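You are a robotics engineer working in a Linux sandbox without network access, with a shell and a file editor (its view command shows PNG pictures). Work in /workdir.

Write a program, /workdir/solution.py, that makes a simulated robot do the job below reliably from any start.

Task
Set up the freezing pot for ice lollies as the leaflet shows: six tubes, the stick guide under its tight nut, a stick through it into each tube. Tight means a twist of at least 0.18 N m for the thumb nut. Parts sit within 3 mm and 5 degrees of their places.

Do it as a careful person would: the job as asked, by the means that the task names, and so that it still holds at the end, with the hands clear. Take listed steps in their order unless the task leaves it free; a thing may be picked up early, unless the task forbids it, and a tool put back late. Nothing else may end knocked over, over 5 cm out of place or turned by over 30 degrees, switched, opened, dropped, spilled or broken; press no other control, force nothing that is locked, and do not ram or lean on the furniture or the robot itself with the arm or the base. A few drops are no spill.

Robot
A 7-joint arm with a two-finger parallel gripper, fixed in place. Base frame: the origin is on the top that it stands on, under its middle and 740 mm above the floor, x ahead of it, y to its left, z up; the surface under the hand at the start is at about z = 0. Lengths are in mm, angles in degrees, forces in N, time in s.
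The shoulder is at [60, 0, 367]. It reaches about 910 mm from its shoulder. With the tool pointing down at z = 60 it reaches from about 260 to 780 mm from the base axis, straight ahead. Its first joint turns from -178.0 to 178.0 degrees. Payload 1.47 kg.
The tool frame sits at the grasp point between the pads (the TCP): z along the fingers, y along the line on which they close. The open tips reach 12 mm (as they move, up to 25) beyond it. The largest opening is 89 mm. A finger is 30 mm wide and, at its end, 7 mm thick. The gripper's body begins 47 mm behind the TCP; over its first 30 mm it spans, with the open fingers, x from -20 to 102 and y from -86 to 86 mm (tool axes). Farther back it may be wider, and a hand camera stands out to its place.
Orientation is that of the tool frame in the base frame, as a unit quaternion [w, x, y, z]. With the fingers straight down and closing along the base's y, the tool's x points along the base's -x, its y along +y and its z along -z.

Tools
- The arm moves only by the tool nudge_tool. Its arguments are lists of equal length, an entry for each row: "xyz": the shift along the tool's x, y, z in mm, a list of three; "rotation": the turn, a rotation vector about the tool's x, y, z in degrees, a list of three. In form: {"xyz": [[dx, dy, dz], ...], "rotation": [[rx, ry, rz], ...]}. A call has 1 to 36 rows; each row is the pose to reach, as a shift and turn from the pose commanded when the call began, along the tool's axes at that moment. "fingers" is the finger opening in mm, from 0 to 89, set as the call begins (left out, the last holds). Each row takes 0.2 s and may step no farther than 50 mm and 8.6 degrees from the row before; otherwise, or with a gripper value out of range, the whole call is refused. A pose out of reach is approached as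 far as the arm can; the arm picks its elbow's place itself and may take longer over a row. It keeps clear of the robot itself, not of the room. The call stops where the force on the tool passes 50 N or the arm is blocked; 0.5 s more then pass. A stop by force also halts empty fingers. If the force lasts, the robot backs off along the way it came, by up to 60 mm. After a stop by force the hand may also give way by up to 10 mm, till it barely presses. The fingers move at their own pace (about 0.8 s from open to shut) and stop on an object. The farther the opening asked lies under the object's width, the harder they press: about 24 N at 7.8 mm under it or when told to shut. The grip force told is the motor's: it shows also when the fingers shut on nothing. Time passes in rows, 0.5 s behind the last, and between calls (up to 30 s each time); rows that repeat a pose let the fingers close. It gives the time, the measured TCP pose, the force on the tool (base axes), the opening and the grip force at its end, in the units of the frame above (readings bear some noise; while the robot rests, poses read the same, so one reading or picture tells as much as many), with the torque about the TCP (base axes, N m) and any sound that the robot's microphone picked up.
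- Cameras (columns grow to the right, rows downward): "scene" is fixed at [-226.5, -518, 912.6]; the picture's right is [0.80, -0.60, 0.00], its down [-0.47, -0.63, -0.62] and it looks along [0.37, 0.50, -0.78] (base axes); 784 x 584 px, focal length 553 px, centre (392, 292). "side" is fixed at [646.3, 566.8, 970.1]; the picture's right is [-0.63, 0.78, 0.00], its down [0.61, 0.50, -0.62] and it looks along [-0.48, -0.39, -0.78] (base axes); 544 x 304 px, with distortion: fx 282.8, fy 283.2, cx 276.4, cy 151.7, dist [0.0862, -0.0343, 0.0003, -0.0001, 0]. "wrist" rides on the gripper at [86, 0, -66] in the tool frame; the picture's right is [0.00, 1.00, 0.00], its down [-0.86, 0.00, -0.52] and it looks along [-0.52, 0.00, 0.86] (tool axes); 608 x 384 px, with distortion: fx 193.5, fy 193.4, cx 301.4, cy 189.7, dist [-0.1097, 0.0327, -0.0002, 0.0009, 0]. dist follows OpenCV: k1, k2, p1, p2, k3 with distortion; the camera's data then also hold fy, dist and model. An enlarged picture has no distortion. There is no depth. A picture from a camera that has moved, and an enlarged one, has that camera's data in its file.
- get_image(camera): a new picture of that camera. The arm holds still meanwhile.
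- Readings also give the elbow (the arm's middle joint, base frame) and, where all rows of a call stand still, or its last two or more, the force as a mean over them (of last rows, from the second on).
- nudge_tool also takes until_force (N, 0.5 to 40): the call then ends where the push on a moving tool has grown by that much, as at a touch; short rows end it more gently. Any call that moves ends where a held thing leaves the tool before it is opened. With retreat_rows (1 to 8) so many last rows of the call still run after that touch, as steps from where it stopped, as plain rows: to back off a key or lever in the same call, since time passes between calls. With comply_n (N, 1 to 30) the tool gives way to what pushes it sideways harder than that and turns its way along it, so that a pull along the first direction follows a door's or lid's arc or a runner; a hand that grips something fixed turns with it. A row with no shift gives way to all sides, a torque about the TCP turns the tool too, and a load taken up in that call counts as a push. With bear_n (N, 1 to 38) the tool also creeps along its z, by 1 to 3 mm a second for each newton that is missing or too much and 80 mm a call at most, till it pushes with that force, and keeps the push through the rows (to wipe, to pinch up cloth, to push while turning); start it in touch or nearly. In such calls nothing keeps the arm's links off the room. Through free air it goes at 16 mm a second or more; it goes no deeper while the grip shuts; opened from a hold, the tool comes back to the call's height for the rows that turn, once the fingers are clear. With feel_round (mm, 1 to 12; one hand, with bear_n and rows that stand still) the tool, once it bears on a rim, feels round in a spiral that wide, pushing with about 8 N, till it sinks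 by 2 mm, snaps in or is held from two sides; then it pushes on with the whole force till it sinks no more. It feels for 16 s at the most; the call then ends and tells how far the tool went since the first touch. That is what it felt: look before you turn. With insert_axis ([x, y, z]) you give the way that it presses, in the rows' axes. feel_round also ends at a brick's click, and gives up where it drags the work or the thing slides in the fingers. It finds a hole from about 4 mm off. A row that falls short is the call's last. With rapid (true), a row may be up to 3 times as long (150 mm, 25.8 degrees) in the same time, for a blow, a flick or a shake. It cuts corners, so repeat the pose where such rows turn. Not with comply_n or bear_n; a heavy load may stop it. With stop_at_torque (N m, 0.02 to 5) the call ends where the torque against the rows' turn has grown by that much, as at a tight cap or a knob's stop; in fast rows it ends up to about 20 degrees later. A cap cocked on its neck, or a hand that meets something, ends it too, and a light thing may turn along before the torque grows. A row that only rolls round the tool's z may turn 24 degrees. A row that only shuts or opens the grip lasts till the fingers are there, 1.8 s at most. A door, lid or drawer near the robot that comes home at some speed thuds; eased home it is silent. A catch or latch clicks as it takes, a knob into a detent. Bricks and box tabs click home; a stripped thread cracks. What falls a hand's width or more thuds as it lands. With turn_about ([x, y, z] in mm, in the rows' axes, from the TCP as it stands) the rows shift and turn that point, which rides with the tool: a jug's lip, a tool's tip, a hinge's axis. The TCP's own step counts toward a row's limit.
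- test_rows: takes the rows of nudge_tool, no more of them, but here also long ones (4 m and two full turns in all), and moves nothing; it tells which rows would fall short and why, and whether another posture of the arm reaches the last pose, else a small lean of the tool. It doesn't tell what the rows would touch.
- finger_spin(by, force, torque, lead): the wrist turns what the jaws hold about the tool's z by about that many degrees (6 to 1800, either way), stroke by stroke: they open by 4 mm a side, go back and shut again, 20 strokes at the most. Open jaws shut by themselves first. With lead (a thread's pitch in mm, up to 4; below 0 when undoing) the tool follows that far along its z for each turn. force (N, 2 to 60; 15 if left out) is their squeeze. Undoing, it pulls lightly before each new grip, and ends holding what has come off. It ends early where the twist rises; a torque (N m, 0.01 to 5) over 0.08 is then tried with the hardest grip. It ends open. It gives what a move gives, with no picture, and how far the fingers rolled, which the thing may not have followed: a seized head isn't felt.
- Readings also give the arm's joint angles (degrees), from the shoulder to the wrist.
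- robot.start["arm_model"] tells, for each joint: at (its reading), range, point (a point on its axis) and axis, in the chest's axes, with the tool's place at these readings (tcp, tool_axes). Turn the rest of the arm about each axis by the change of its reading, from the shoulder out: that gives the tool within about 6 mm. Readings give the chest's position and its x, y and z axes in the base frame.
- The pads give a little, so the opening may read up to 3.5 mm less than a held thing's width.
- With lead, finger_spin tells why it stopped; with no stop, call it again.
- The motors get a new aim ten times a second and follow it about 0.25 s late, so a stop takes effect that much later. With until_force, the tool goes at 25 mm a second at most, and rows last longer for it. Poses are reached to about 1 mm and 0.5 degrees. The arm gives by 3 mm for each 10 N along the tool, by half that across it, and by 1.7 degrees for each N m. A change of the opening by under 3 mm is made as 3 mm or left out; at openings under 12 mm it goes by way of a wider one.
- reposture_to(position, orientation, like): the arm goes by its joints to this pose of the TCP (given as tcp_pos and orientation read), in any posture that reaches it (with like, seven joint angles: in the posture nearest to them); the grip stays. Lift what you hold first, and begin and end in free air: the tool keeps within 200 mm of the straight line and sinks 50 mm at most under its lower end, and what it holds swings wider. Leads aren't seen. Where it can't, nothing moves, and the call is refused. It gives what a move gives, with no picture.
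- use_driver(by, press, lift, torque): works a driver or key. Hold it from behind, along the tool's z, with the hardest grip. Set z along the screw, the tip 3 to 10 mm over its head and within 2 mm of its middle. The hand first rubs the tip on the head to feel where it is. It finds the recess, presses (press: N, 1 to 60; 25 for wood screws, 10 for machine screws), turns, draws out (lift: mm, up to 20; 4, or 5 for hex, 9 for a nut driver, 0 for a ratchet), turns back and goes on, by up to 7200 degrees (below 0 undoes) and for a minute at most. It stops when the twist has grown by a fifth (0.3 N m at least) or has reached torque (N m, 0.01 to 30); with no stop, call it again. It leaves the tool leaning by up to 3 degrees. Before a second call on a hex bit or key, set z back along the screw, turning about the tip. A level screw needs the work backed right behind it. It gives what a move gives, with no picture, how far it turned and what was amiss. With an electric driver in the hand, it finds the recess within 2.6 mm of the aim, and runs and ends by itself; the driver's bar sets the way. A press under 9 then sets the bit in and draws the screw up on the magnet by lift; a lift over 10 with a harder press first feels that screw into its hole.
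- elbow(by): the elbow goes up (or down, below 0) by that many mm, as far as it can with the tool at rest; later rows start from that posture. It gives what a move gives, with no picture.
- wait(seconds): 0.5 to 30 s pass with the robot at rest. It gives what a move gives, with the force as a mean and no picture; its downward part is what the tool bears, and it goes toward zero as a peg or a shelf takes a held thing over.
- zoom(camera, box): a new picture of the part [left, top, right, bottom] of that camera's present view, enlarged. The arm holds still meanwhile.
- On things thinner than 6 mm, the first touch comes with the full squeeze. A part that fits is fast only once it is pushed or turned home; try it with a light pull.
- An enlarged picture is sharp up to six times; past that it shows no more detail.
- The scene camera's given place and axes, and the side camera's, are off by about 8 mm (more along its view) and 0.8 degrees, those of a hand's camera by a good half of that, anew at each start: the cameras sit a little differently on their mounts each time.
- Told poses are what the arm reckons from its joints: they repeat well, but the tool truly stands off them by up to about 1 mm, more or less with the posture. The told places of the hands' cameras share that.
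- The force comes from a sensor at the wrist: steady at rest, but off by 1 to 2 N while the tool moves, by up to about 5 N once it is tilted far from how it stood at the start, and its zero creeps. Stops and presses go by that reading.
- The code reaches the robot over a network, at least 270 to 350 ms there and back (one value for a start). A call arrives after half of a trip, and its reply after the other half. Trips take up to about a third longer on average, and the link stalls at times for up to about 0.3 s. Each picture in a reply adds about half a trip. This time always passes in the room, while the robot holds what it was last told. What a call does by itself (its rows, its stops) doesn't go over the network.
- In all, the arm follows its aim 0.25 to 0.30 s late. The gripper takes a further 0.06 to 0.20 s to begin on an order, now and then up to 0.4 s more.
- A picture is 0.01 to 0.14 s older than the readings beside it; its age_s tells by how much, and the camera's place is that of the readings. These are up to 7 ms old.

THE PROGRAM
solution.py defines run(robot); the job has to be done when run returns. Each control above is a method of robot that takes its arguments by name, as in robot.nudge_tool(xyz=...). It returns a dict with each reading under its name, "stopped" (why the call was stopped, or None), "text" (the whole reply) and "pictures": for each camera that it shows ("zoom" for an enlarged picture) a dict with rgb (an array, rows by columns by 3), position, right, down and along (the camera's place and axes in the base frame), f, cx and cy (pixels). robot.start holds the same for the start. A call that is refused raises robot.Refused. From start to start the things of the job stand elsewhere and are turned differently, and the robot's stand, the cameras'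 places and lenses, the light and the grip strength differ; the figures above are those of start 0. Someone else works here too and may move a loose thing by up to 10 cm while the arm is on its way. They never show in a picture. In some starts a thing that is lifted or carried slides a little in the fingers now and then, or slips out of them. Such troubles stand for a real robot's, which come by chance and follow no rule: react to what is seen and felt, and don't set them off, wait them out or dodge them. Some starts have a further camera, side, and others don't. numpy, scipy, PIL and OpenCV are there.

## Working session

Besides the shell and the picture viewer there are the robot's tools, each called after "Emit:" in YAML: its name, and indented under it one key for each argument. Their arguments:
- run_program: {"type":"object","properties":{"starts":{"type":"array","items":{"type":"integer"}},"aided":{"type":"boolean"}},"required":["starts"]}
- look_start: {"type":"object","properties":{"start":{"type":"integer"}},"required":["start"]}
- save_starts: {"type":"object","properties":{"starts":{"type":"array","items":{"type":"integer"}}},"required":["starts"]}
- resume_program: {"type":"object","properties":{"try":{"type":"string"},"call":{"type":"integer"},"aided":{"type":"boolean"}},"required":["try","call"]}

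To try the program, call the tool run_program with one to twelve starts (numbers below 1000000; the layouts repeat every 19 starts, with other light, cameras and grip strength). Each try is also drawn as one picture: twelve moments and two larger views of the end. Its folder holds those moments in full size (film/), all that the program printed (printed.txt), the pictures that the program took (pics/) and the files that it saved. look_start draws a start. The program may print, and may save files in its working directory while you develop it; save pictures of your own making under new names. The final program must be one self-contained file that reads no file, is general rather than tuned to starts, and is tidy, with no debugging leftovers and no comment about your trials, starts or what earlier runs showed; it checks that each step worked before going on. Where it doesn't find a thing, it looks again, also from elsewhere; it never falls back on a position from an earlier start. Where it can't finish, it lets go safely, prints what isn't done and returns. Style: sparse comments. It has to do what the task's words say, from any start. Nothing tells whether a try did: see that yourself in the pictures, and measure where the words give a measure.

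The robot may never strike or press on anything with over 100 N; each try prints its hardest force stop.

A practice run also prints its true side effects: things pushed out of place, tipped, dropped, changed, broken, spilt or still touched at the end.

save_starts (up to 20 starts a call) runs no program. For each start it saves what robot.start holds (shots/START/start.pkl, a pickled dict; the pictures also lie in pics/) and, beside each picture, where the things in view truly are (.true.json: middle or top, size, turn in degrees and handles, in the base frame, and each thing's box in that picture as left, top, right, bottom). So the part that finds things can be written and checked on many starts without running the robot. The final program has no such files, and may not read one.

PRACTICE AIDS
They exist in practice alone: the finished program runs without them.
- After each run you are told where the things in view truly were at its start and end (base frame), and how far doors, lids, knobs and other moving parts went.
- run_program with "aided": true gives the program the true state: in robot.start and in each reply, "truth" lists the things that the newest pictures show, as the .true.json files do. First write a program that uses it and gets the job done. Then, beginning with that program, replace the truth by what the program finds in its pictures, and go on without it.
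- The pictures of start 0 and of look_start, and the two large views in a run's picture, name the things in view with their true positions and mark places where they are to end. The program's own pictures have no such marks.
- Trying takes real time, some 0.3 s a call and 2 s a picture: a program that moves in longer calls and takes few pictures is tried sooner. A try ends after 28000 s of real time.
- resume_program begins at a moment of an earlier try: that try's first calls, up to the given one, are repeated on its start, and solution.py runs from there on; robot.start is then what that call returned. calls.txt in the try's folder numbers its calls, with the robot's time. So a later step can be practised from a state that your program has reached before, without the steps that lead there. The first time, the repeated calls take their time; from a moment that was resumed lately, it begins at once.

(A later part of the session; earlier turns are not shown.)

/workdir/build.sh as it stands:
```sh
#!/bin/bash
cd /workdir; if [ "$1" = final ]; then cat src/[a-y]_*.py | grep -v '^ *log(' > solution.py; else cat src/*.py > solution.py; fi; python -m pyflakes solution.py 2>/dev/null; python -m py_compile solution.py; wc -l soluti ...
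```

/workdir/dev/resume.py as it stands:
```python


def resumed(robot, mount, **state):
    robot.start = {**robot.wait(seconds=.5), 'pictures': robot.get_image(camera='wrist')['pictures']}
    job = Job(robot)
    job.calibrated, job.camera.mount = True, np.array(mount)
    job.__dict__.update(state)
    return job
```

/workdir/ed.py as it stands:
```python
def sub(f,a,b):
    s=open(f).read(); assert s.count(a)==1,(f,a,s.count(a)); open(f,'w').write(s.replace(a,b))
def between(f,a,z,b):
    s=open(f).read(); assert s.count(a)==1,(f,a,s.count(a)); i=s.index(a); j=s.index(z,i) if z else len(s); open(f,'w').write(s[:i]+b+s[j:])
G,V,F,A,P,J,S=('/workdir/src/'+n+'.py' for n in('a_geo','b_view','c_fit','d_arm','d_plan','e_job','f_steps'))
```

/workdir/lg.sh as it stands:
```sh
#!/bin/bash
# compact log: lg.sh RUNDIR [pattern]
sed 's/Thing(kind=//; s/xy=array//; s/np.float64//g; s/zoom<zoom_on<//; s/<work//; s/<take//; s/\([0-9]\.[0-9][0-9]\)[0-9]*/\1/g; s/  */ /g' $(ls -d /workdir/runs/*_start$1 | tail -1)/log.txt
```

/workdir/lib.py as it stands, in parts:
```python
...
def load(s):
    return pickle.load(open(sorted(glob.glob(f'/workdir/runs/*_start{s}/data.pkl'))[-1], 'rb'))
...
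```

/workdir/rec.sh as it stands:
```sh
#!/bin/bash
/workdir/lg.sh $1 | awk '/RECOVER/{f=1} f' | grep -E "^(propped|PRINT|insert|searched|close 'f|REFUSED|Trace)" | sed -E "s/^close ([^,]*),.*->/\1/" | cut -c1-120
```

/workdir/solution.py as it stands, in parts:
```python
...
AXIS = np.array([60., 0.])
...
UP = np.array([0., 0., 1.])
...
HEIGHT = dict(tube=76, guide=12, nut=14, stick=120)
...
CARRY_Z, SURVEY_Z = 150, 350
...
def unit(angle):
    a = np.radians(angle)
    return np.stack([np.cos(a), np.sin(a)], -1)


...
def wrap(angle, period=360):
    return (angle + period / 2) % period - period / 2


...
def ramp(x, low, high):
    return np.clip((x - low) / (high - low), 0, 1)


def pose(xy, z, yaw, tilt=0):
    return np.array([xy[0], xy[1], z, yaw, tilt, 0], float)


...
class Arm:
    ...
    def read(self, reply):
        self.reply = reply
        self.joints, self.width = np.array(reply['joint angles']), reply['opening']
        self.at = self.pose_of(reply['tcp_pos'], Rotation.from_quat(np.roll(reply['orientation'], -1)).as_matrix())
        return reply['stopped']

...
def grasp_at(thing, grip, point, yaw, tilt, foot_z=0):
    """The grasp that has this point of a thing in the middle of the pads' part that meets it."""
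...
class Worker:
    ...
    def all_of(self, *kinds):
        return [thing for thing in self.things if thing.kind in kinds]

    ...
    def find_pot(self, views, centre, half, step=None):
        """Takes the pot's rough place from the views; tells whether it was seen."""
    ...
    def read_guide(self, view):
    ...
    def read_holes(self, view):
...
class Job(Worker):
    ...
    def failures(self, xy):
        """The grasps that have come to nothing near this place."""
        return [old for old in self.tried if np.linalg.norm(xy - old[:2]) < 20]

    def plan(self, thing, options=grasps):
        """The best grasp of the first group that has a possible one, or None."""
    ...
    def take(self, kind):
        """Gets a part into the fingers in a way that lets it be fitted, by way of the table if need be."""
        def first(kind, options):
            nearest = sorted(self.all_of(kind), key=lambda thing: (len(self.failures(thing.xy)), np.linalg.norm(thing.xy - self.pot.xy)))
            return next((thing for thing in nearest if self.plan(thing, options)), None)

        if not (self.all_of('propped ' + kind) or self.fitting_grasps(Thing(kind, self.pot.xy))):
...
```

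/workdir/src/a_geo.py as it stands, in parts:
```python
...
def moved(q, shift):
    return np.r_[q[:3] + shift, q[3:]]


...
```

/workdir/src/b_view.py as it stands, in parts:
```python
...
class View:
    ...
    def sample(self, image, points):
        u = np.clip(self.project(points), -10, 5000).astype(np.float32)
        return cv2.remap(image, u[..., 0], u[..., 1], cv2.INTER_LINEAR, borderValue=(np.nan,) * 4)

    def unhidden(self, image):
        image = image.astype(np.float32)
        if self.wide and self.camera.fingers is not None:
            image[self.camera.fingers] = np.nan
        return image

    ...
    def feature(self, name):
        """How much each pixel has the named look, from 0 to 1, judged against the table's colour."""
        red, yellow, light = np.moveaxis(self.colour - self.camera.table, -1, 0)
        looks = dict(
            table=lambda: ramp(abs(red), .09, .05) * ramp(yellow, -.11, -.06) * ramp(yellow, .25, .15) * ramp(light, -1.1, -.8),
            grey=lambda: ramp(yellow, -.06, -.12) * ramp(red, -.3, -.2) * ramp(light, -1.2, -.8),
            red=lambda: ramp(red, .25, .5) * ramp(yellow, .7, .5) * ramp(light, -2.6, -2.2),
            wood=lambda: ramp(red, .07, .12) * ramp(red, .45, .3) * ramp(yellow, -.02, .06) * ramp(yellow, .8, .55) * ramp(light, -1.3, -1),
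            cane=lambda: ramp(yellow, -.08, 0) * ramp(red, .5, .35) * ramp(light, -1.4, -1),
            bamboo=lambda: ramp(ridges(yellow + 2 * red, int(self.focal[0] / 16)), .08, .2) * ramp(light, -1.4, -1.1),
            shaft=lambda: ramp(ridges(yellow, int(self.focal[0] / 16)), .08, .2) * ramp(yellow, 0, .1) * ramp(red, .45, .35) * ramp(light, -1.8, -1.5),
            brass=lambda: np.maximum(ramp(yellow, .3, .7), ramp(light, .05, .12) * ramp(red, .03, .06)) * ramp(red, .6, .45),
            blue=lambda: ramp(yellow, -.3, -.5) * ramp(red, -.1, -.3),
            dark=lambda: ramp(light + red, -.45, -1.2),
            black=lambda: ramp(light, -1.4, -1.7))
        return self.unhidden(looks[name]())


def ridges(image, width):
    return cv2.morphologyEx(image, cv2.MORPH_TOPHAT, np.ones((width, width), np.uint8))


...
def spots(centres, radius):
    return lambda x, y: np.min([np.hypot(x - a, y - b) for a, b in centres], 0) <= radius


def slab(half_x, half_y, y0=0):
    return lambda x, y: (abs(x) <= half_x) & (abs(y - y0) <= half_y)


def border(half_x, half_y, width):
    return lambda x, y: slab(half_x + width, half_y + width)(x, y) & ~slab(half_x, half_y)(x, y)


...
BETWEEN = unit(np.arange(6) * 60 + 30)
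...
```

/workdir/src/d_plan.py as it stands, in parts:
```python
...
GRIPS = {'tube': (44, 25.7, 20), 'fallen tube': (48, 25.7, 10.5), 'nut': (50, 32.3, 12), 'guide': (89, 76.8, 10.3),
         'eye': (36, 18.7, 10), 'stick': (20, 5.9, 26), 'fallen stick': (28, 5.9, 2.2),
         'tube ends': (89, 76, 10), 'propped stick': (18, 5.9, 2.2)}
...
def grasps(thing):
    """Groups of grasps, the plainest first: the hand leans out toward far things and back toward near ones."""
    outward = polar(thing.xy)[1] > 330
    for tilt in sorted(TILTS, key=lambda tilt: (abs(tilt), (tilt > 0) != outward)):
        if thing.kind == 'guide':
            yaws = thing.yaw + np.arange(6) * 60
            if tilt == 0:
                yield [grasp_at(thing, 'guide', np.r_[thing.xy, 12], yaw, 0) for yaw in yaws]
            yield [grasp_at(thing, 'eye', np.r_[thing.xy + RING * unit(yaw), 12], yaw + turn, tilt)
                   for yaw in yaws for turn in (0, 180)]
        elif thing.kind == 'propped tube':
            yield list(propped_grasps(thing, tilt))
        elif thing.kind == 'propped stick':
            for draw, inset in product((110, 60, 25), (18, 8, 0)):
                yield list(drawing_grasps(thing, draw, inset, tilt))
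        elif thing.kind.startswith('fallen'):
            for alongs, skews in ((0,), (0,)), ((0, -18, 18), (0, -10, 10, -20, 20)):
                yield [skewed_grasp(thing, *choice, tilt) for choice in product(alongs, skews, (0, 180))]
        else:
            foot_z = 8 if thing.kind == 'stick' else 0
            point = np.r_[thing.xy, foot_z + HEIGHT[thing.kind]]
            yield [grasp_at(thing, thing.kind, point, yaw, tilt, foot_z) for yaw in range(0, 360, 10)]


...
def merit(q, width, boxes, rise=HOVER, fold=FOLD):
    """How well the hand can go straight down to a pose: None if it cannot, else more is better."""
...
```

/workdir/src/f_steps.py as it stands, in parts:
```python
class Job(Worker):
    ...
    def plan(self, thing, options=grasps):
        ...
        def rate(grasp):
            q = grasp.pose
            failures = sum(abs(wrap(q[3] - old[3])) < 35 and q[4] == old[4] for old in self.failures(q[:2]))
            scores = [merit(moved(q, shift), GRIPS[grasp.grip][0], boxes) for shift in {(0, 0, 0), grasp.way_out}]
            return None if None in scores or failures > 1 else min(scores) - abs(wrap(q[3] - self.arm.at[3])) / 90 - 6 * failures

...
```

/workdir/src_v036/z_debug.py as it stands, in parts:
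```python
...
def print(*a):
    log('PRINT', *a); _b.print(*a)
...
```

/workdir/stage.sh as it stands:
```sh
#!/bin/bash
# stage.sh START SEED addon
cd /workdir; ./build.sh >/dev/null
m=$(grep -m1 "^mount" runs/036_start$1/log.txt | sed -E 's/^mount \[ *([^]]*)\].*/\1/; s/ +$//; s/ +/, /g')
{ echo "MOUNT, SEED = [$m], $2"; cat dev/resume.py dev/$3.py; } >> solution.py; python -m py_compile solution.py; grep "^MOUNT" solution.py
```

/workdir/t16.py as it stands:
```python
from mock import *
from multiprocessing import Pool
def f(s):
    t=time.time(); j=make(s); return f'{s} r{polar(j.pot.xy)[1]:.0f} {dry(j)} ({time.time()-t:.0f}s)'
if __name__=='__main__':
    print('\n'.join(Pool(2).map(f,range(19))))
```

```bash
cd /workdir && ./rec.sh 181; ./lg.sh 181 | grep -B7 -A3 'is caught' | sed -E 's/ \[[-0-9,]+\] / /' | cut -c1-170; python - <<'E'
import pickle, cv2, numpy as np
d=pickle.load(open('runs/045_start181/data.pkl','rb'))['log']
idx=[i for i,l in enumerate(d) if 'note_propped_sticks' in l['tag']]
print(idx)
ims=[]
for i in idx[0::4]+idx[2::4]:
    im=d[i]['pic']['rgb']; ims.append(cv2.resize(im,(400,int(im.shape[0]*400/im.shape[1]))))
h=max(i.shape[0] for i in ims)
ims=[np.pad(i,((0,h-i.shape[0]),(0,0),(0,0))) for i in ims]
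n=len(ims)//2
cv2.imwrite('pics/a.png',np.vstack([np.hstack(ims[:n]),np.hstack(ims[n:])])[...,::-1])
E
```

```text
propped stick 0.89 [610.35 -46.37 33.66 -43.24 -33.86] 4
PRINT Trouble: the propped stick is caught
propped stick 0.9 [605.43 -51.27 34.66 -40.24 -32.86] 4
PRINT Trouble: the propped stick is caught
propped stick 0.93 [601.28 -55.14 34.1 -34.7 -32.31] 4
propped stick 0.68 [ 582.92 63.65 60.51 -130.81 2.66] 4
'fallen stick' [450.32 326.37] 40.3 1.0 1.0
REFUSED [ 36.39 -1.85 0.75 151.1 -25.83 11.69 -28.74]
insert stick 3 [470.08 74.74] 1.1 True
PRINT Trouble: the propped stick is caught
'fallen stick' [549.69 -79.34] 144.8 0.87 0.85
'fallen stick' [435.29 314.61] 40.2 1.0 1.0
insert stick 5 [520.08 -10.05] 1.4 True
insert stick 2 [519.91 102.25] -0.1 True
insert stick 0 [568.39 17.84] -0.1 True
insert stick 1 [568.4 74.17] 0.2 True
PRINT left 0
#152 850s grip<hover<pick<raise_up [499.7,74.3,244.5,125.8,-0.2,-0.2] F[-0.5,-0.1,-0.2] T0.0 w17.6 
#153 854s swing<travel<hover<pick<raise_up [585.0,-23.0,185.5,-43.0,-0.1,0.1] F[-0.5,0.2,-0.2] T0.0 w17.6 
#154 856s move<pick<raise_up [585.0,-22.9,185.7,-43.4,-0.1,0.1] F[-0.7,0.1,-0.1] T0.01 w17.6 
#155 858s move<pick<raise_up [584.7,-22.8,110.1,-43.4,-0.1,0.1] F[-0.2,0.2,0.1] T0.01 w17.6 
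#156 863s feel<pick<raise_up [584.8,-22.4,81.8,-43.2,0.0,-0.1] F[-0.2,0.1,0.2] T0.01 w17.6 stopped in row 21: the force on the tool changed by as much 
#157 864s grip<pick<raise_up [584.7,-22.4,81.7,-43.2,0.0,-0.1] F[-0.3,0.2,0.0] T0.02 w6.1 
#158 867s feel<<genexpr><pick<raise_up [563.9,-6.9,101.1,-43.5,0.2,-0.2] F[-0.3,0.2,0.4] T0.01 w6.1 stopped in row 9: the force on the tool changed by as much a 
PRINT Trouble: the propped stick is caught

#159 868s grip<back_off [563.2,-10.6,101.6,-43.9,0.3,-0.2] F[-2.2,-4.2,1.7] T0.02 w17.9 
#160 871s back_off [563.8,-6.8,220.9,-43.6,0.3,-0.1] F[-0.5,-0.1,-0.1] T0.0 w18.9 
--
#228 999s grip<hover<pick<raise_up [500.1,74.4,244.6,125.7,-0.1,-0.1] F[-0.3,0.4,-0.5] T0.01 w18.4 
#229 1001s swing<travel<hover<pick<raise_up [579.7,-28.4,186.4,139.8,-0.0,0.0] F[-0.4,0.0,-0.2] T0.0 w18.4 
#230 1002s move<pick<raise_up [578.4,-28.2,187.1,139.8,-0.1,-0.0] F[-0.2,0.4,-0.2] T0.01 w18.4 
#231 1004s move<pick<raise_up [578.8,-27.9,110.8,139.8,-0.1,-0.0] F[-0.7,0.4,0.3] T0.01 w18.4 
#232 1010s feel<pick<raise_up [578.5,-28.2,81.6,139.8,-0.1,-0.0] F[-0.4,0.3,0.3] T0.01 w18.4 stopped in row 22: the force on the tool changed by as much 
#233 1011s grip<pick<raise_up [578.5,-28.1,81.6,139.8,-0.1,-0.0] F[-0.1,0.3,0.0] T0.01 w6.1 
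#234 1014s feel<<genexpr><pick<raise_up [547.5,-3.6,110.6,139.6,-0.5,-0.2] F[-0.5,0.5,-0.3] T0.0 w6.1 stopped in row 13: the force on the tool changed by as much 
PRINT Trouble: the propped stick is caught

#235 1016s grip<back_off [547.7,-3.7,110.5,139.5,-0.6,-0.3] F[0.7,1.7,-0.7] T-0.04 w18.4 
#236 1018s back_off [547.3,-4.0,230.5,139.6,-0.6,-0.2] F[-0.2,0.3,-0.5] T0.01 w18.9 
--
covered 'pot', ([520.19, 46.59]), yaw=(-29.20), z=0.0, slope=0.0, doubtful=False) 0.74 1.0 0.0 [-0.07 0. 0. 1. 1. -0.05]
#341 1238s swing<travel<hover<pick<raise_up [576.5,-37.9,188.5,-34.5,9.9,0.2] F[-0.2,0.6,-0.2] T0.0 w18.9 
#342 1239s move<pick<raise_up [576.4,-37.9,188.3,-34.4,9.9,0.1] F[-0.4,0.6,-0.2] T-0.01 w18.9 
#343 1241s move<pick<raise_up [576.2,-37.6,112.4,-34.8,9.8,0.1] F[-0.4,0.7,-0.2] T0.0 w18.9 
#344 1246s feel<pick<raise_up [576.7,-38.2,83.6,-34.8,9.8,0.1] F[-0.9,0.7,0.6] T0.0 w18.9 stopped in row 22: the force on the tool changed by as much 
#345 1248s grip<pick<raise_up [576.8,-38.2,83.7,-34.8,9.9,0.1] F[-0.2,0.6,0.0] T0.0 w5.6 
#346 1251s feel<<genexpr><pick<raise_up [545.6,-15.1,111.5,-35.0,10.3,0.4] F[0.0,0.4,0.6] T0.0 w5.1 stopped in row 12: the force on the tool changed by as much 
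PRINT Trouble: the propped stick is caught

#347 1252s grip<back_off [545.6,-15.1,111.3,-35.0,10.3,0.4] F[-0.3,0.6,-0.5] T0.0 w17.9 
#348 1255s back_off [545.8,-14.9,231.2,-35.0,10.4,0.5] F[-0.1,0.3,-0.5] T0.0 w17.9 
[38, 39, 40, 41, 64, 65, 66, 67, 90, 91, 92, 93]
```

View /workdir/pics/a.png

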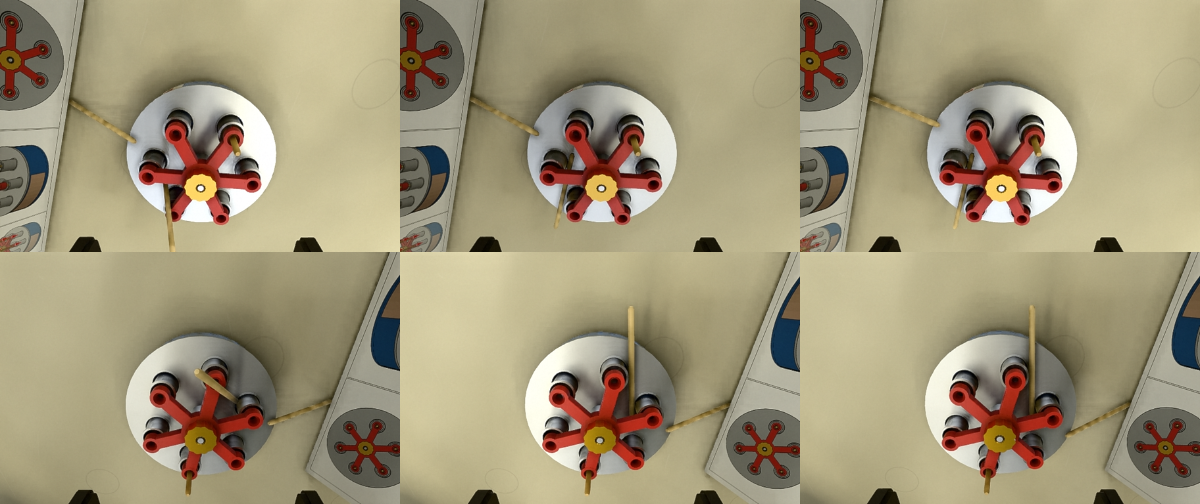

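```bash
cd /workdir && python - <<'E'
from ed import *
sub(S,"""            scores = [merit(moved(q, shift), GRIPS[grasp.grip][0], boxes) for shift in {(0, 0, 0), grasp.way_out}]
""","""            shifts = np.unique(np.linspace(np.zeros(3), grasp.way_out, 8), axis=0)
            scores = [merit(moved(q, shift), GRIPS[grasp.grip][0], boxes) for shift in shifts]
""")
sub(P,"product((110, 60, 25), (18, 8, 0))","product((110, 60, 25, 5), (18, 8, 0))")
E
./build.sh; cat t53.py | head -40; time OMP_NUM_THREADS=1 python t53.py 2>&1 | tail -12 | cut -c1-200
```

```text
1703 solution.py
# grasp feasibility of sticks resting on the pot, in the mock
from mock import *
from multiprocessing import Pool
def f(n):
    rng=np.random.default_rng(n); s=n%19; j=make(s)
    j.things=[t for t in j.things if t.kind in('leaflet','stick block','tube block')]
    j.tubes=set(range(6)); j.guide_on=j.nut_on=j.tight=True
    k=rng.integers(6); j.sticks=set(sorted(range(6),key=j.distance_of)[:k])
    known=j.boxes(); known=known[(known[:,5]<20)&(known[:,3]==0)]
    while True:
        h=rng.uniform(0,360); sl=rng.choice([0,0,35,58]); foot=j.pot.xy+rng.uniform(15,60)*unit(rng.uniform(0,360))
        P=np.r_[foot,59]+np.c_[0:121:4]*rising(h,sl)
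        if not ((beside(P,known)>3)|(P[:,2:]>known[:,6]+3)).all(): continue
        if sl==0 and np.linalg.norm(P[15,:2]-j.pot.xy)>80: continue
        break
    th=Thing('propped stick',P[15,:2],h,P[15,2],sl); j.things.append(th)
    g=j.plan(th); r=np.linalg.norm(P[-1,:2]-j.pot.xy); out=''
    if g:
        try: j.take('stick'); out=' '.join(j.out)
        except Trouble as e: out='!! '+str(e)
    if not g:
        B=j.boxes(th); why=[]
        for grp in grasps(th):
            for G in grp:
                J=posture(G.pose); J2=posture(moved(G.pose,G.way_out))
                why.append((J is not None and min(np.array(room(J,18,B))-[2,5]) or -99, merit(G.pose,18,B) is not None, merit(moved(G.pose,G.way_out),18,B) is not None))
        out=f'potr {polar(j.pot.xy)[1]:.0f} rel heading {wrap(h-polar(j.pot.xy)[0]):.0f} best room {max(w[0] for w in why):.1f} at {sum(w[1] for w in why)} out {sum(w[2] for w in why)}'
    return s,k,sl,round(r),None if not g else g.pose[4],out
if __name__=='__main__':
    R=Pool(2).map(f,range(152))
    print(Counter((r[2],r[4]) for r in R))
    for r in R:
        if r[4] is None or '!!' in r[5]: print(r)
Counter({(np.int64(58), np.float64(0.0)): 79, (np.int64(35), np.float64(0.0)): 34, (np.int64(0), np.float64(0.0)): 22, (np.int64(0), None): 4, (np.int64(35), np.float64(-10.0)): 3, (np.int64(0), np.fl
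(15, np.int64(4), np.int64(0), 80, None, 'potr 279 rel heading -4 best room -3.2 at 0 out 50')
(11, np.int64(2), np.int64(0), 85, None, 'potr 314 rel heading 56 best room -1.1 at 0 out 127')
(8, np.int64(3), np.int64(0), 72, None, 'potr 342 rel heading -113 best room -7.3 at 0 out 140')
(15, np.int64(3), np.int64(0), 76, None, 'potr 279 rel heading -122 best room -6.0 at 0 out 111')
real	1m9.345s
user	2m4.153s
sys	0m0.131s
```

```bash
cd /workdir && ./stage.sh 181 4 stickrec; for f in runs/0[0-3]*/log.txt; do grep -H "left the tool\|held thing\|leaves the" $f | grep '^[^ ]*#' | sed -E 's/runs.//; s/.log.txt//; s/ F\[.*//; s/swing<travel/T/; s/<work//' | cut -c1-130; done | head -70
```

```text
MOUNT, SEED = [1.71, -1.1, 0.97, 0.41, -0.29, -0.15], 4
016_start51:#49 85s move<pick<take<fit_tube [286.1,403.7,155.7,60.0,0.1,-0.2]
021_start100:#70 115s move<pick<take<insert [357.4,83.7,182.4,9.9,-0.0,0.0]
021_start100:#249 449s T<put_down<take<insert [329.0,-473.4,186.7,-60.5,-1.1,0.0]
021_start79:#66 117s move<pick<take<insert [650.0,85.6,141.3,9.8,0.1,-0.1]
021_start79:#146 262s T<look_at_pot<insert<fit_tube [538.4,347.7,273.3,11.8,0.5,0.1]
021_start79:#259 463s move<pick<raise_up<take [447.1,-53.0,131.4,-7.9,50.1,0.2]
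021_start79:#300 537s move<pick<raise_up<take [398.2,-36.7,104.9,-2.9,0.1,-0.1]
022_start119:#67 116s move<pick<take<insert [451.6,-1.8,181.5,-0.0,0.2,0.1]
022_start119:#127 224s T<look_at_pot<insert<fit_tube [380.0,126.3,248.5,13.6,0.0,0.2]
022_start119:#166 294s move<pick<take<insert [513.8,275.3,170.0,29.9,0.0,0.1]
022_start119:#449 812s grip<pick<raise_up<take [433.3,-46.5,30.7,-144.6,9.8,0.0]
023_start111:#90 167s move<pick<stage [413.6,158.9,169.4,29.9,0.1,-0.0]
024_start108:#60 104s move<pick<stage [155.7,341.7,144.1,79.8,0.0,-0.2]
024_start113:#60 107s move<pick<stage [535.3,-120.2,148.1,-10.3,0.1,0.2]
025_start101:#122 212s feel<insert<fit_tube [419.7,-213.5,116.7,-98.3,-0.2,-0.0]
025_start101:#177 314s move<pick<take<insert [471.3,-628.0,156.8,-60.0,10.0,-0.1]
025_start101:#258 469s move<pick<raise_up<take [451.3,-29.8,108.5,-3.0,50.3,0.3]
025_start101:#366 674s move<pick<take<insert [481.0,6.6,119.4,-6.2,0.1,-0.1]
025_start105:#157 303s move<pick<take<insert [308.3,20.1,83.3,31.7,-0.0,0.0]
025_start128:#410 816s T<look_at_pot<insert<fit_stick [398.9,51.4,270.8,-103.5,18.7,0.1]
025_start128:#466 930s move<lay_stick_down<back_off [360.5,384.3,116.1,51.9,50.0,-0.1]
025_start97:#99 182s move<pick<take<insert [544.4,136.0,141.5,10.4,0.2,-0.0]
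025_start97:#180 336s move<put_down<raise_up<take [424.1,304.7,53.0,39.9,-20.1,-0.1]
025_start97:#243 453s move<put_down<take<insert [438.7,275.3,164.3,35.8,-40.0,-0.3]
026_start102:#250 492s move<pick<pick<take [116.3,388.8,89.9,80.2,0.2,0.0]
026_start99:#82 152s T<travel<look_at_pot<insert [311.9,340.0,248.6,65.3,0.2,-0.4]
026_start99:#119 218s move<pick<pick<take [117.2,517.8,169.9,80.0,0.2,0.0]
026_start99:#343 649s T<travel<put_down<take [288.3,-26.9,177.3,28.2,0.3,-0.3]
026_start99:#586 1131s T<travel<look_at_pot<insert [389.7,-15.0,330.0,-13.9,-0.0,-0.6]
026_start99:#758 1478s T<travel<look_at_pot<insert [462.7,-146.6,251.8,-19.9,49.7,0.2]
028_start102:#128 242s move<put_down<step [74.6,420.3,95.5,87.7,-0.2,-0.0]
028_start99:#168 303s move<pick<take<stand_nut [153.6,334.1,104.3,70.0,0.2,0.0]
028_start99:#205 368s T<put_down<stand_nut<first [100.2,356.0,127.2,83.5,-0.1,-0.2]
029_start102:#63 114s move<pick<stand_nut<first [37.4,526.1,89.0,62.3,54.7,-0.4]
029_start102:#189 340s grip<check_nut<pick<take [111.5,456.7,56.4,79.9,0.3,0.4]
030_start102:#65 119s T<stand_nut<first [-79.4,613.3,95.0,73.4,27.7,17.2]
031_start147:#398 917s move<pick<take<insert [60.6,-389.8,205.1,-90.3,-0.1,-0.2]
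035_start155:#83 149s move<pick<take<insert [625.3,16.3,151.7,0.0,-0.0,0.0]
036_start175:#47 80s T<look_at_pot<insert<fit_tube [267.6,287.3,242.0,53.1,0.1,-0.2]
036_start175:#85 147s T<look_at_pot<insert<fit_tube [315.3,251.6,256.7,46.9,0.2,0.5]
036_start175:#245 452s T<put_down<raise_up<take [253.8,367.8,177.9,119.3,-0.1,0.1]
036_start175:#446 839s move<pick<take<insert [381.9,541.1,121.0,39.7,-0.3,0.2]
036_start175:#650 1258s T<look_at_pot<insert<fit_stick [300.9,134.9,271.1,28.9,-0.2,-0.7]
036_start178:#98 188s move<pick<take<insert [282.0,387.2,181.1,59.9,-0.0,0.0]
```

Emit:
resume_program:
  try: "036_start181"
  call: 286

```text
start 181: the program ran to its end; ended at 1137 s after 294 calls; force stops 0; side effects: none; picture: runs/046_start181/film.png
truly, at the start (base frame, mm): freezing pot middle [520.0, 47.0, 56.0], turned 31.0 degrees; lolly tube middle [625.0, 230.0, 38.0], turned 24.0 degrees; lolly tube middle [593.0, 326.0, 38.0], turned 152.0 degrees; lolly tube middle [704.0, 158.0, 38.0], turned 62.0 degrees; lolly tube middle [660.0, 436.0, 38.0], turned -55.0 degrees; lolly tube middle [373.0, 283.0, 38.0], turned 42.0 degrees; lolly tube middle [769.0, 121.0, 38.0], turned -72.0 degrees; stick guide middle [265.0, -9.0, 6.0], turned -148.0 degrees; bamboo stick middle [258.0, -212.0, 68.0], turned -109.0 degrees; bamboo stick middle [244.0, -254.0, 68.0], turned -109.0 degrees; bamboo stick middle [301.0, -227.0, 68.0], turned -109.0 degrees; bamboo stick middle [286.0, -268.0, 68.0], turned -109.0 degrees; bamboo stick middle [343.0, -242.0, 68.0], turned -109.0 degrees; bamboo stick middle [329.0, -283.0, 68.0], turned -109.0 degrees; thumb nut middle [394.0, 155.0, 7.0], turned 39.0 degrees; stick block middle [293.0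, -248.0, 19.0], turned -109.0 degrees
truly, at the end (base frame, mm): freezing pot middle [520.0, 46.0, 56.0], turned 31.0 degrees; lolly tube middle [473.0, 18.0, 46.0], turned 10.0 degrees; lolly tube middle [570.0, 19.0, 46.0], turned 129.0 degrees; lolly tube middle [472.0, 74.0, 46.0], turned 57.0 degrees; lolly tube middle [569.0, 76.0, 46.0], turned -59.0 degrees; lolly tube middle [519.0, 102.0, 46.0], turned 48.0 degrees; lolly tube middle [522.0, -10.0, 46.0], turned -54.0 degrees; stick guide middle [520.0, 46.0, 91.0], turned -149.0 degrees; bamboo stick middle [521.0, -9.0, 72.0], turned 130.0 degrees; bamboo stick middle [569.0, 75.0, 72.0], turned -50.0 degrees; bamboo stick middle [472.0, 17.0, 72.0], turned -54.0 degrees; bamboo stick middle [569.0, 19.0, 72.0], turned -53.0 degrees; bamboo stick middle [471.0, 72.0, 72.0], turned 111.0 degrees; bamboo stick middle [519.0, 102.0, 72.0], turned -53.0 degrees; thumb nut middle [520.0, 46.0, 104.0], turned 16.0 degrees; leaflet middle [778.0, -96.0, 133.0], turned -139.0 degrees
left 0
```

```bash
cd /workdir; ./rec.sh 181; ./build.sh final; awk 'length>120{n++} length>130{m++} END{print n, m}' solution.py; awk 'length>125{print FILENAME":"FNR": "length}' src/[a-y]*.py | tr '\n' ' '; python - <<'E'
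import ast,re,collections
src=open('/workdir/solution.py').read(); t=ast.parse(src)
names=collections.Counter(re.findall(r'[A-Za-z_]\w*',src))
print([n for n,c in names.items() if c==1 and any((isinstance(x,(ast.FunctionDef,ast.ClassDef)) and x.name==n) or (isinstance(x,ast.Name) and x.id==n and isinstance(x.ctx,ast.Store)) or (isinstance(x,ast.Attribute) and x.attr==n and isinstance(x.ctx,ast.Store)) or (isinstance(x,ast.arg) and x.arg==n) for x in ast.walk(t))])
for f in ast.walk(t):
    if isinstance(f,ast.FunctionDef):
        st={x.id for x in ast.walk(f) if isinstance(x,ast.Name) and isinstance(x.ctx,ast.Store)}|{a.arg for a in f.args.args}
        ld={x.id for x in ast.walk(f) if isinstance(x,ast.Name) and isinstance(x.ctx,ast.Load)}
        u=st-ld-{'_','self'}
        if u: print(f.name,u)
E
grep -n '#' solution.py
```

```text
propped stick 0.76 [576.56 -9.85 61.66 -21.25 -2.96] 4
propped stick 0.7 [ 587.43 64.86 60.5 -130.5 3. ] 4
'fallen stick' [449.52 326.41] 40.4 1.0 0.99
REFUSED [ 36.16 -1.84 0.9 151.14 -25.94 11.58 -28.61]
insert stick 3 [470.71 73.86] 1.4 True
'fallen stick' [421.56 302.5 ] 40.1 1.0 1.0
insert stick 5 [521.59 -10.76] 2.2 True
insert stick 2 [519.97 101.86] -0.2 True
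insert stick 0 [569.39 18.32] -0.2 True
insert stick 1 [568.65 74.18] 1.5 True
PRINT left 0
1647 solution.py
19 8
src/a_geo.py:33: 133 src/b_view.py:72: 128 src/b_view.py:75: 140 src/b_view.py:78: 151 src/b_view.py:163: 133 src/b_view.py:170: 136 src/d_arm.py:43: 133 src/d_arm.py:98: 126 src/d_plan.py:91: 138 src/e_job.py:122: 127 src/f_steps.py:19: 129 src/f_steps.py:209: 137 []
tube_outline {'eye'}
hole_outline {'eye'}
20:FOLD, TIGHT_FOLD = 180.3, 186  # past the first, the arm makes up by swinging its elbow aside
21:MAST, MAST_ROOM = np.array([-122., 170.]), 103  # how near the elbow may come to the robot's mast
29:TIGHT, TIGHT_ENOUGH = .27, .22  # N m
32:# Radius, tilt and azimuth of the wide views; the first two show how far the table reaches.
242:# For each kind: its radius, the turn after which it looks the same, the search step, the least score, and
243:# the regions that mark it as (feature, height, shape). A leading minus asks for the feature's absence.
308:# An outline is a list of (points, normals, channel): the channel rises along the normals.
371:# For each kind: its outline, radius and height.
575:    z: float = 0.  # of a propped part: the height of its middle and how steeply it rises
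597:# Solids are upright rounded boxes: x, y, half length, half width, corner radius, top.
830:# For each grip: the opening to come with, the width held, how deep the pads reach below the point taken.
835:# The hand's turn and tilt on a lying part, and its tilt when that part is upright.
1185:            if not (self.hold and self.hold.tilt):  # seen aslant, what is held may cover an eye
1300:        if grasp.grip in ('fallen stick', 'propped stick'):  # so thin that the fingertips have to be on what it lies on
1581:            # A weak grip may slide round before the full twist is reached.
```

```bash
cd /workdir && awk 'length>120{print FILENAME":"FNR": "$0}' src/[a-y]*.py
```

```text
src/a_geo.py:33: OVERVIEW = (350, 12, 24), (350, 12, -24), (350, 12, -72), (470, 42, -72), (470, 42, -24), (470, 42, 24), (470, 42, 72), (350, 12, 72)
src/b_view.py:72:             table=lambda: ramp(abs(red), .09, .05) * ramp(yellow, -.11, -.06) * ramp(yellow, .25, .15) * ramp(light, -1.1, -.8),
src/b_view.py:75:             wood=lambda: ramp(red, .07, .12) * ramp(red, .45, .3) * ramp(yellow, -.02, .06) * ramp(yellow, .8, .55) * ramp(light, -1.3, -1),
src/b_view.py:78:             shaft=lambda: ramp(ridges(yellow, int(self.focal[0] / 16)), .08, .2) * ramp(yellow, 0, .1) * ramp(red, .45, .35) * ramp(light, -1.8, -1.5),
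src/b_view.py:79:             brass=lambda: np.maximum(ramp(yellow, .3, .7), ramp(light, .05, .12) * ramp(red, .03, .06)) * ramp(red, .6, .45),
src/b_view.py:156:     'pot': (105, 60, 4, .25, POT_FACE + [('grey', 58, spots(62 * BETWEEN, 8)), ('dark', 58, spots(RING * SIXFOLD, 11))]),
src/b_view.py:163:     'tube block': (120, 180, 6, .5, [('wood', 32, border(76, 47, 7)), ('wood', 32, slab(80, 6)), ('-wood', 32, border(90, 61, 10))]),
src/b_view.py:170:     'fallen stick': (75, 180, 2, .48, [('bamboo', 4, slab(55, 1.5)), ('-bamboo', 4, border(64, 8, 5)), ('table', 2, border(64, 8, 5))]),
src/d_arm.py:43:     'leaflet': [(0, (z * LEAFLET_LEAN - z / 7) / 2, 210, 97 - (z * LEAFLET_LEAN + z / 7) / 2, 8, z + 18) for z in range(0, 260, 18)],
src/d_arm.py:98:     body += [(-42, 0, z, 22) for z in (-96, -114)] + [(62, 0, -110, 17), (95, 0, -85, 27), (0, 0, -180, 45), (0, 0, -235, 55)]
src/d_plan.py:58:             grasp = grasp_at(toppled, stick.kind, foot + (120 - inset) * axis + 6 * UP, heading + turn, tilt, foot[2] - 3)
src/d_plan.py:88:     """Grasps near the forward end of a lying tube, or either end of a stick, from which tilting the hand stands it up."""
src/d_plan.py:91:         point, foot = (np.r_[thing.xy + along * unit(thing.yaw + end), width / 2] for along in (HEIGHT[kind] / 2 - 17, -HEIGHT[kind] / 2))
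src/e_job.py:89:             stances = (pose(AXIS + radius * unit(a), SURVEY_Z, a, tilt) for a in np.linspace(side * azimuth + turn, 0, 13))
src/e_job.py:122:             if count and all(np.linalg.norm(tube[:2] - other.xy) > 22 for other in self.all_of('fallen tube', 'propped tube')):
src/e_job.py:235:             if self.find_pot([view], self.pot.xy, 12, 2) and (self.read_guide if self.guide_on else self.read_holes)(view):
src/f_steps.py:19:             return None if None in scores or failures > 1 else min(scores) - abs(wrap(q[3] - self.arm.at[3])) / 90 - 6 * failures
src/f_steps.py:181:                     light[heading] = min(np.mean(view.sample(view.colour, disc + np.r_[shift * unit(heading), 0])[..., 2])
src/f_steps.py:209:             nearest = sorted(self.all_of(kind), key=lambda thing: (len(self.failures(thing.xy)), np.linalg.norm(thing.xy - self.pot.xy)))
```

```bash
cd /workdir && python - <<'E'
from ed import *
sub(G,"(470, 42, -72), (470, 42, -24), (470, 42, 24), (470, 42, 72), (350, 12, 72)\n","(470, 42, -72),\n            (470, 42, -24), (470, 42, 24), (470, 42, 72), (350, 12, 72)]\n")
sub(G,"OVERVIEW = (350","OVERVIEW = [(350")
between(V,"        looks = dict(","        return self.unhidden(looks[name]())","""        width = int(self.focal[0] / 16)
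        looks = dict(
            table=lambda: (ramp(abs(red), .09, .05) * ramp(yellow, -.11, -.06) * ramp(yellow, .25, .15)
                           * ramp(light, -1.1, -.8)),
            grey=lambda: ramp(yellow, -.06, -.12) * ramp(red, -.3, -.2) * ramp(light, -1.2, -.8),
            red=lambda: ramp(red, .25, .5) * ramp(yellow, .7, .5) * ramp(light, -2.6, -2.2),
            wood=lambda: (ramp(red, .07, .12) * ramp(red, .45, .3) * ramp(yellow, -.02, .06) * ramp(yellow, .8, .55)
                          * ramp(light, -1.3, -1)),
            cane=lambda: ramp(yellow, -.08, 0) * ramp(red, .5, .35) * ramp(light, -1.4, -1),
            bamboo=lambda: ramp(ridges(yellow + 2 * red, width), .08, .2) * ramp(light, -1.4, -1.1),
            shaft=lambda: (ramp(ridges(yellow, width), .08, .2) * ramp(yellow, 0, .1) * ramp(red, .45, .35)
                           * ramp(light, -1.8, -1.5)),
            brass=lambda: (np.maximum(ramp(yellow, .3, .7), ramp(light, .05, .12) * ramp(red, .03, .06))
                           * ramp(red, .6, .45)),
            blue=lambda: ramp(yellow, -.3, -.5) * ramp(red, -.1, -.3),
            dark=lambda: ramp(light + red, -.45, -1.2),
            black=lambda: ramp(light, -1.4, -1.7))
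""")
sub(V,"[('grey', 58, spots(62 * BETWEEN, 8)), ('dark'","[('grey', 58, spots(62 * BETWEEN, 8)),\n                                         ('dark'")
sub(V,"('wood', 32, slab(80, 6)), ('-wood'","('wood', 32, slab(80, 6)),\n                                     ('-wood'")
sub(V,"('-bamboo', 4, border(64, 8, 5)), ('table'","('-bamboo', 4, border(64, 8, 5)),\n                                       ('table'")
sub(A,", 8, z + 18) for z in range(0, 260, 18)],",", 8, z + 18)\n                for z in range(0, 260, 18)],")
sub(A,"    body += [(-42, 0, z, 22) for z in (-96, -114)] + [(62,","    body += [(-42, 0, z, 22) for z in (-96, -114)]\n    body += [(62,")
sub(P,"""            grasp = grasp_at(toppled, stick.kind, foot + (120 - inset) * axis + 6 * UP, heading + turn, tilt, foot[2] - 3)
""","""            point = foot + (HEIGHT['stick'] - inset) * axis + 6 * UP
            grasp = grasp_at(toppled, stick.kind, point, heading + turn, tilt, foot[2] - 3)
""")
sub(P,"Grasps near the forward end of a lying tube, or either end of a stick, from which tilting the hand stands it up.","Grasps near a lying tube's forward end, or a stick's either end, from which tilting the hand stands it up.")
sub(P,"""        point, foot = (np.r_[thing.xy + along * unit(thing.yaw + end), width / 2] for along in (HEIGHT[kind] / 2 - 17, -HEIGHT[kind] / 2))
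""","""        point, foot = (np.r_[thing.xy + along * unit(thing.yaw + end), width / 2]
                       for along in (HEIGHT[kind] / 2 - 17, -HEIGHT[kind] / 2))
""")
sub(J,"""            stances = (pose(AXIS + radius * unit(a), SURVEY_Z, a, tilt) for a in np.linspace(side * azimuth + turn, 0, 13))
""","""            azimuths = np.linspace(side * azimuth + turn, 0, 13)
            stances = (pose(AXIS + radius * unit(a), SURVEY_Z, a, tilt) for a in azimuths)
""")
sub(J,"""            if count and all(np.linalg.norm(tube[:2] - other.xy) > 22 for other in self.all_of('fallen tube', 'propped tube')):
""","""            known = self.all_of('fallen tube', 'propped tube')
            if count and all(np.linalg.norm(tube[:2] - other.xy) > 22 for other in known):
""")
sub(J,"""            if self.find_pot([view], self.pot.xy, 12, 2) and (self.read_guide if self.guide_on else self.read_holes)(view):
                return
""","""            seen = self.find_pot([view], self.pot.xy, 12, 2)
            if seen and (self.read_guide(view) if self.guide_on else self.read_holes(view)):
                return
""")
sub(S,"""            return None if None in scores or failures > 1 else min(scores) - abs(wrap(q[3] - self.arm.at[3])) / 90 - 6 * failures
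""","""            if None in scores or failures > 1:
                return None
            return min(scores) - abs(wrap(q[3] - self.arm.at[3])) / 90 - 6 * failures
""")
sub(S,"""                    light[heading] = min(np.mean(view.sample(view.colour, disc + np.r_[shift * unit(heading), 0])[..., 2])
                                         for shift in range(-6, 7, 2))
""","""                    discs = (disc + np.r_[shift * unit(heading), 0] for shift in range(-6, 7, 2))
                    light[heading] = min(np.mean(view.sample(view.colour, points)[..., 2]) for points in discs)
""")
sub(S,"""        def first(kind, options):
            nearest = sorted(self.all_of(kind), key=lambda thing: (len(self.failures(thing.xy)), np.linalg.norm(thing.xy - self.pot.xy)))
            return next((thing for thing in nearest if self.plan(thing, options)), None)
""","""        def rank(thing):
            return len(self.failures(thing.xy)), np.linalg.norm(thing.xy - self.pot.xy)

        def first(kind, options):
            return next((thing for thing in sorted(self.all_of(kind), key=rank) if self.plan(thing, options)), None)
""")
E
cat ed.py; grep -n "looks\[name\]" src/b_view.py; ./build.sh final; awk 'length>120' solution.py; (OMP_NUM_THREADS=1 timeout 500 python t16.py 2>&1 | cut -c1-100)
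```

```text
def sub(f,a,b):
    s=open(f).read(); assert s.count(a)==1,(f,a,s.count(a)); open(f,'w').write(s.replace(a,b))
def between(f,a,z,b):
    s=open(f).read(); assert s.count(a)==1,(f,a,s.count(a)); i=s.index(a); j=s.index(z,i) if z else len(s); open(f,'w').write(s[:i]+b+s[j:])
G,V,F,A,P,J,S=('/workdir/src/'+n+'.py' for n in('a_geo','b_view','c_fit','d_arm','d_plan','e_job','f_steps'))
88:        return self.unhidden(looks[name]())
1667 solution.py
0 r334 t t-10 t t t F F50 t g n-20 n T160 s s s s s s (12s)
1 r513 t t t t10 t t g n T160 s s s s s s (11s)
2 r542 t t t t t F-20 F50 t g n-20 n T160 s s10 s10 s10 s20 s20 (11s)
3 r353 t t t t t t20 e g n T160 s s s s s s (11s)
4 r316 t t t t t t10 e g n T160 s s s s s s (12s)
5 r260 t10 t t t t t e g n T160 s10 s s s s s (12s)
6 r454 t t t t t10 t20 e g n T160 s s s s s s (10s)
7 r334 t t-10 t t t t30 g n T160 s s s s s s (11s)
8 r342 t t t t t t g n-10 n T160 s s s s s s (12s)
9 r386 t t t t t t g n10 n T160 s s s s s s (11s)
10 r462 t t t10 t t t10 e g n T160 s s s s s s (11s)
11 r314 t t t t t t g n T160 s s s s s s (12s)
12 r364 t t t-10 t t t g n T160 s s s s s s (11s)
13 r321 t t t t t t g n T160 s s s-10 s s s (13s)
14 r215 t20 t-10 t10 t t t10 g n T160 s-20 s10 s10 s s s (12s)
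15 r279 t t t t t t e-10 g n T160 s s s s s s (12s)
16 r428 t t t t t10 t g n T160 s s s-10 s s s-10 (14s)
17 r290 t t t t t t g n-20 n T160 s s s s s s (12s)
18 r344 t t t t t t g n T160 s s s s s s (11s)
```

```bash
cd /workdir && rm -rf src_v047 && cp -r src src_v047 && cp solution.py final_v047.py && grep -c 'log(' solution.py; grep -n 'open(\|pickle\|truth' solution.py
```

```text
1
```

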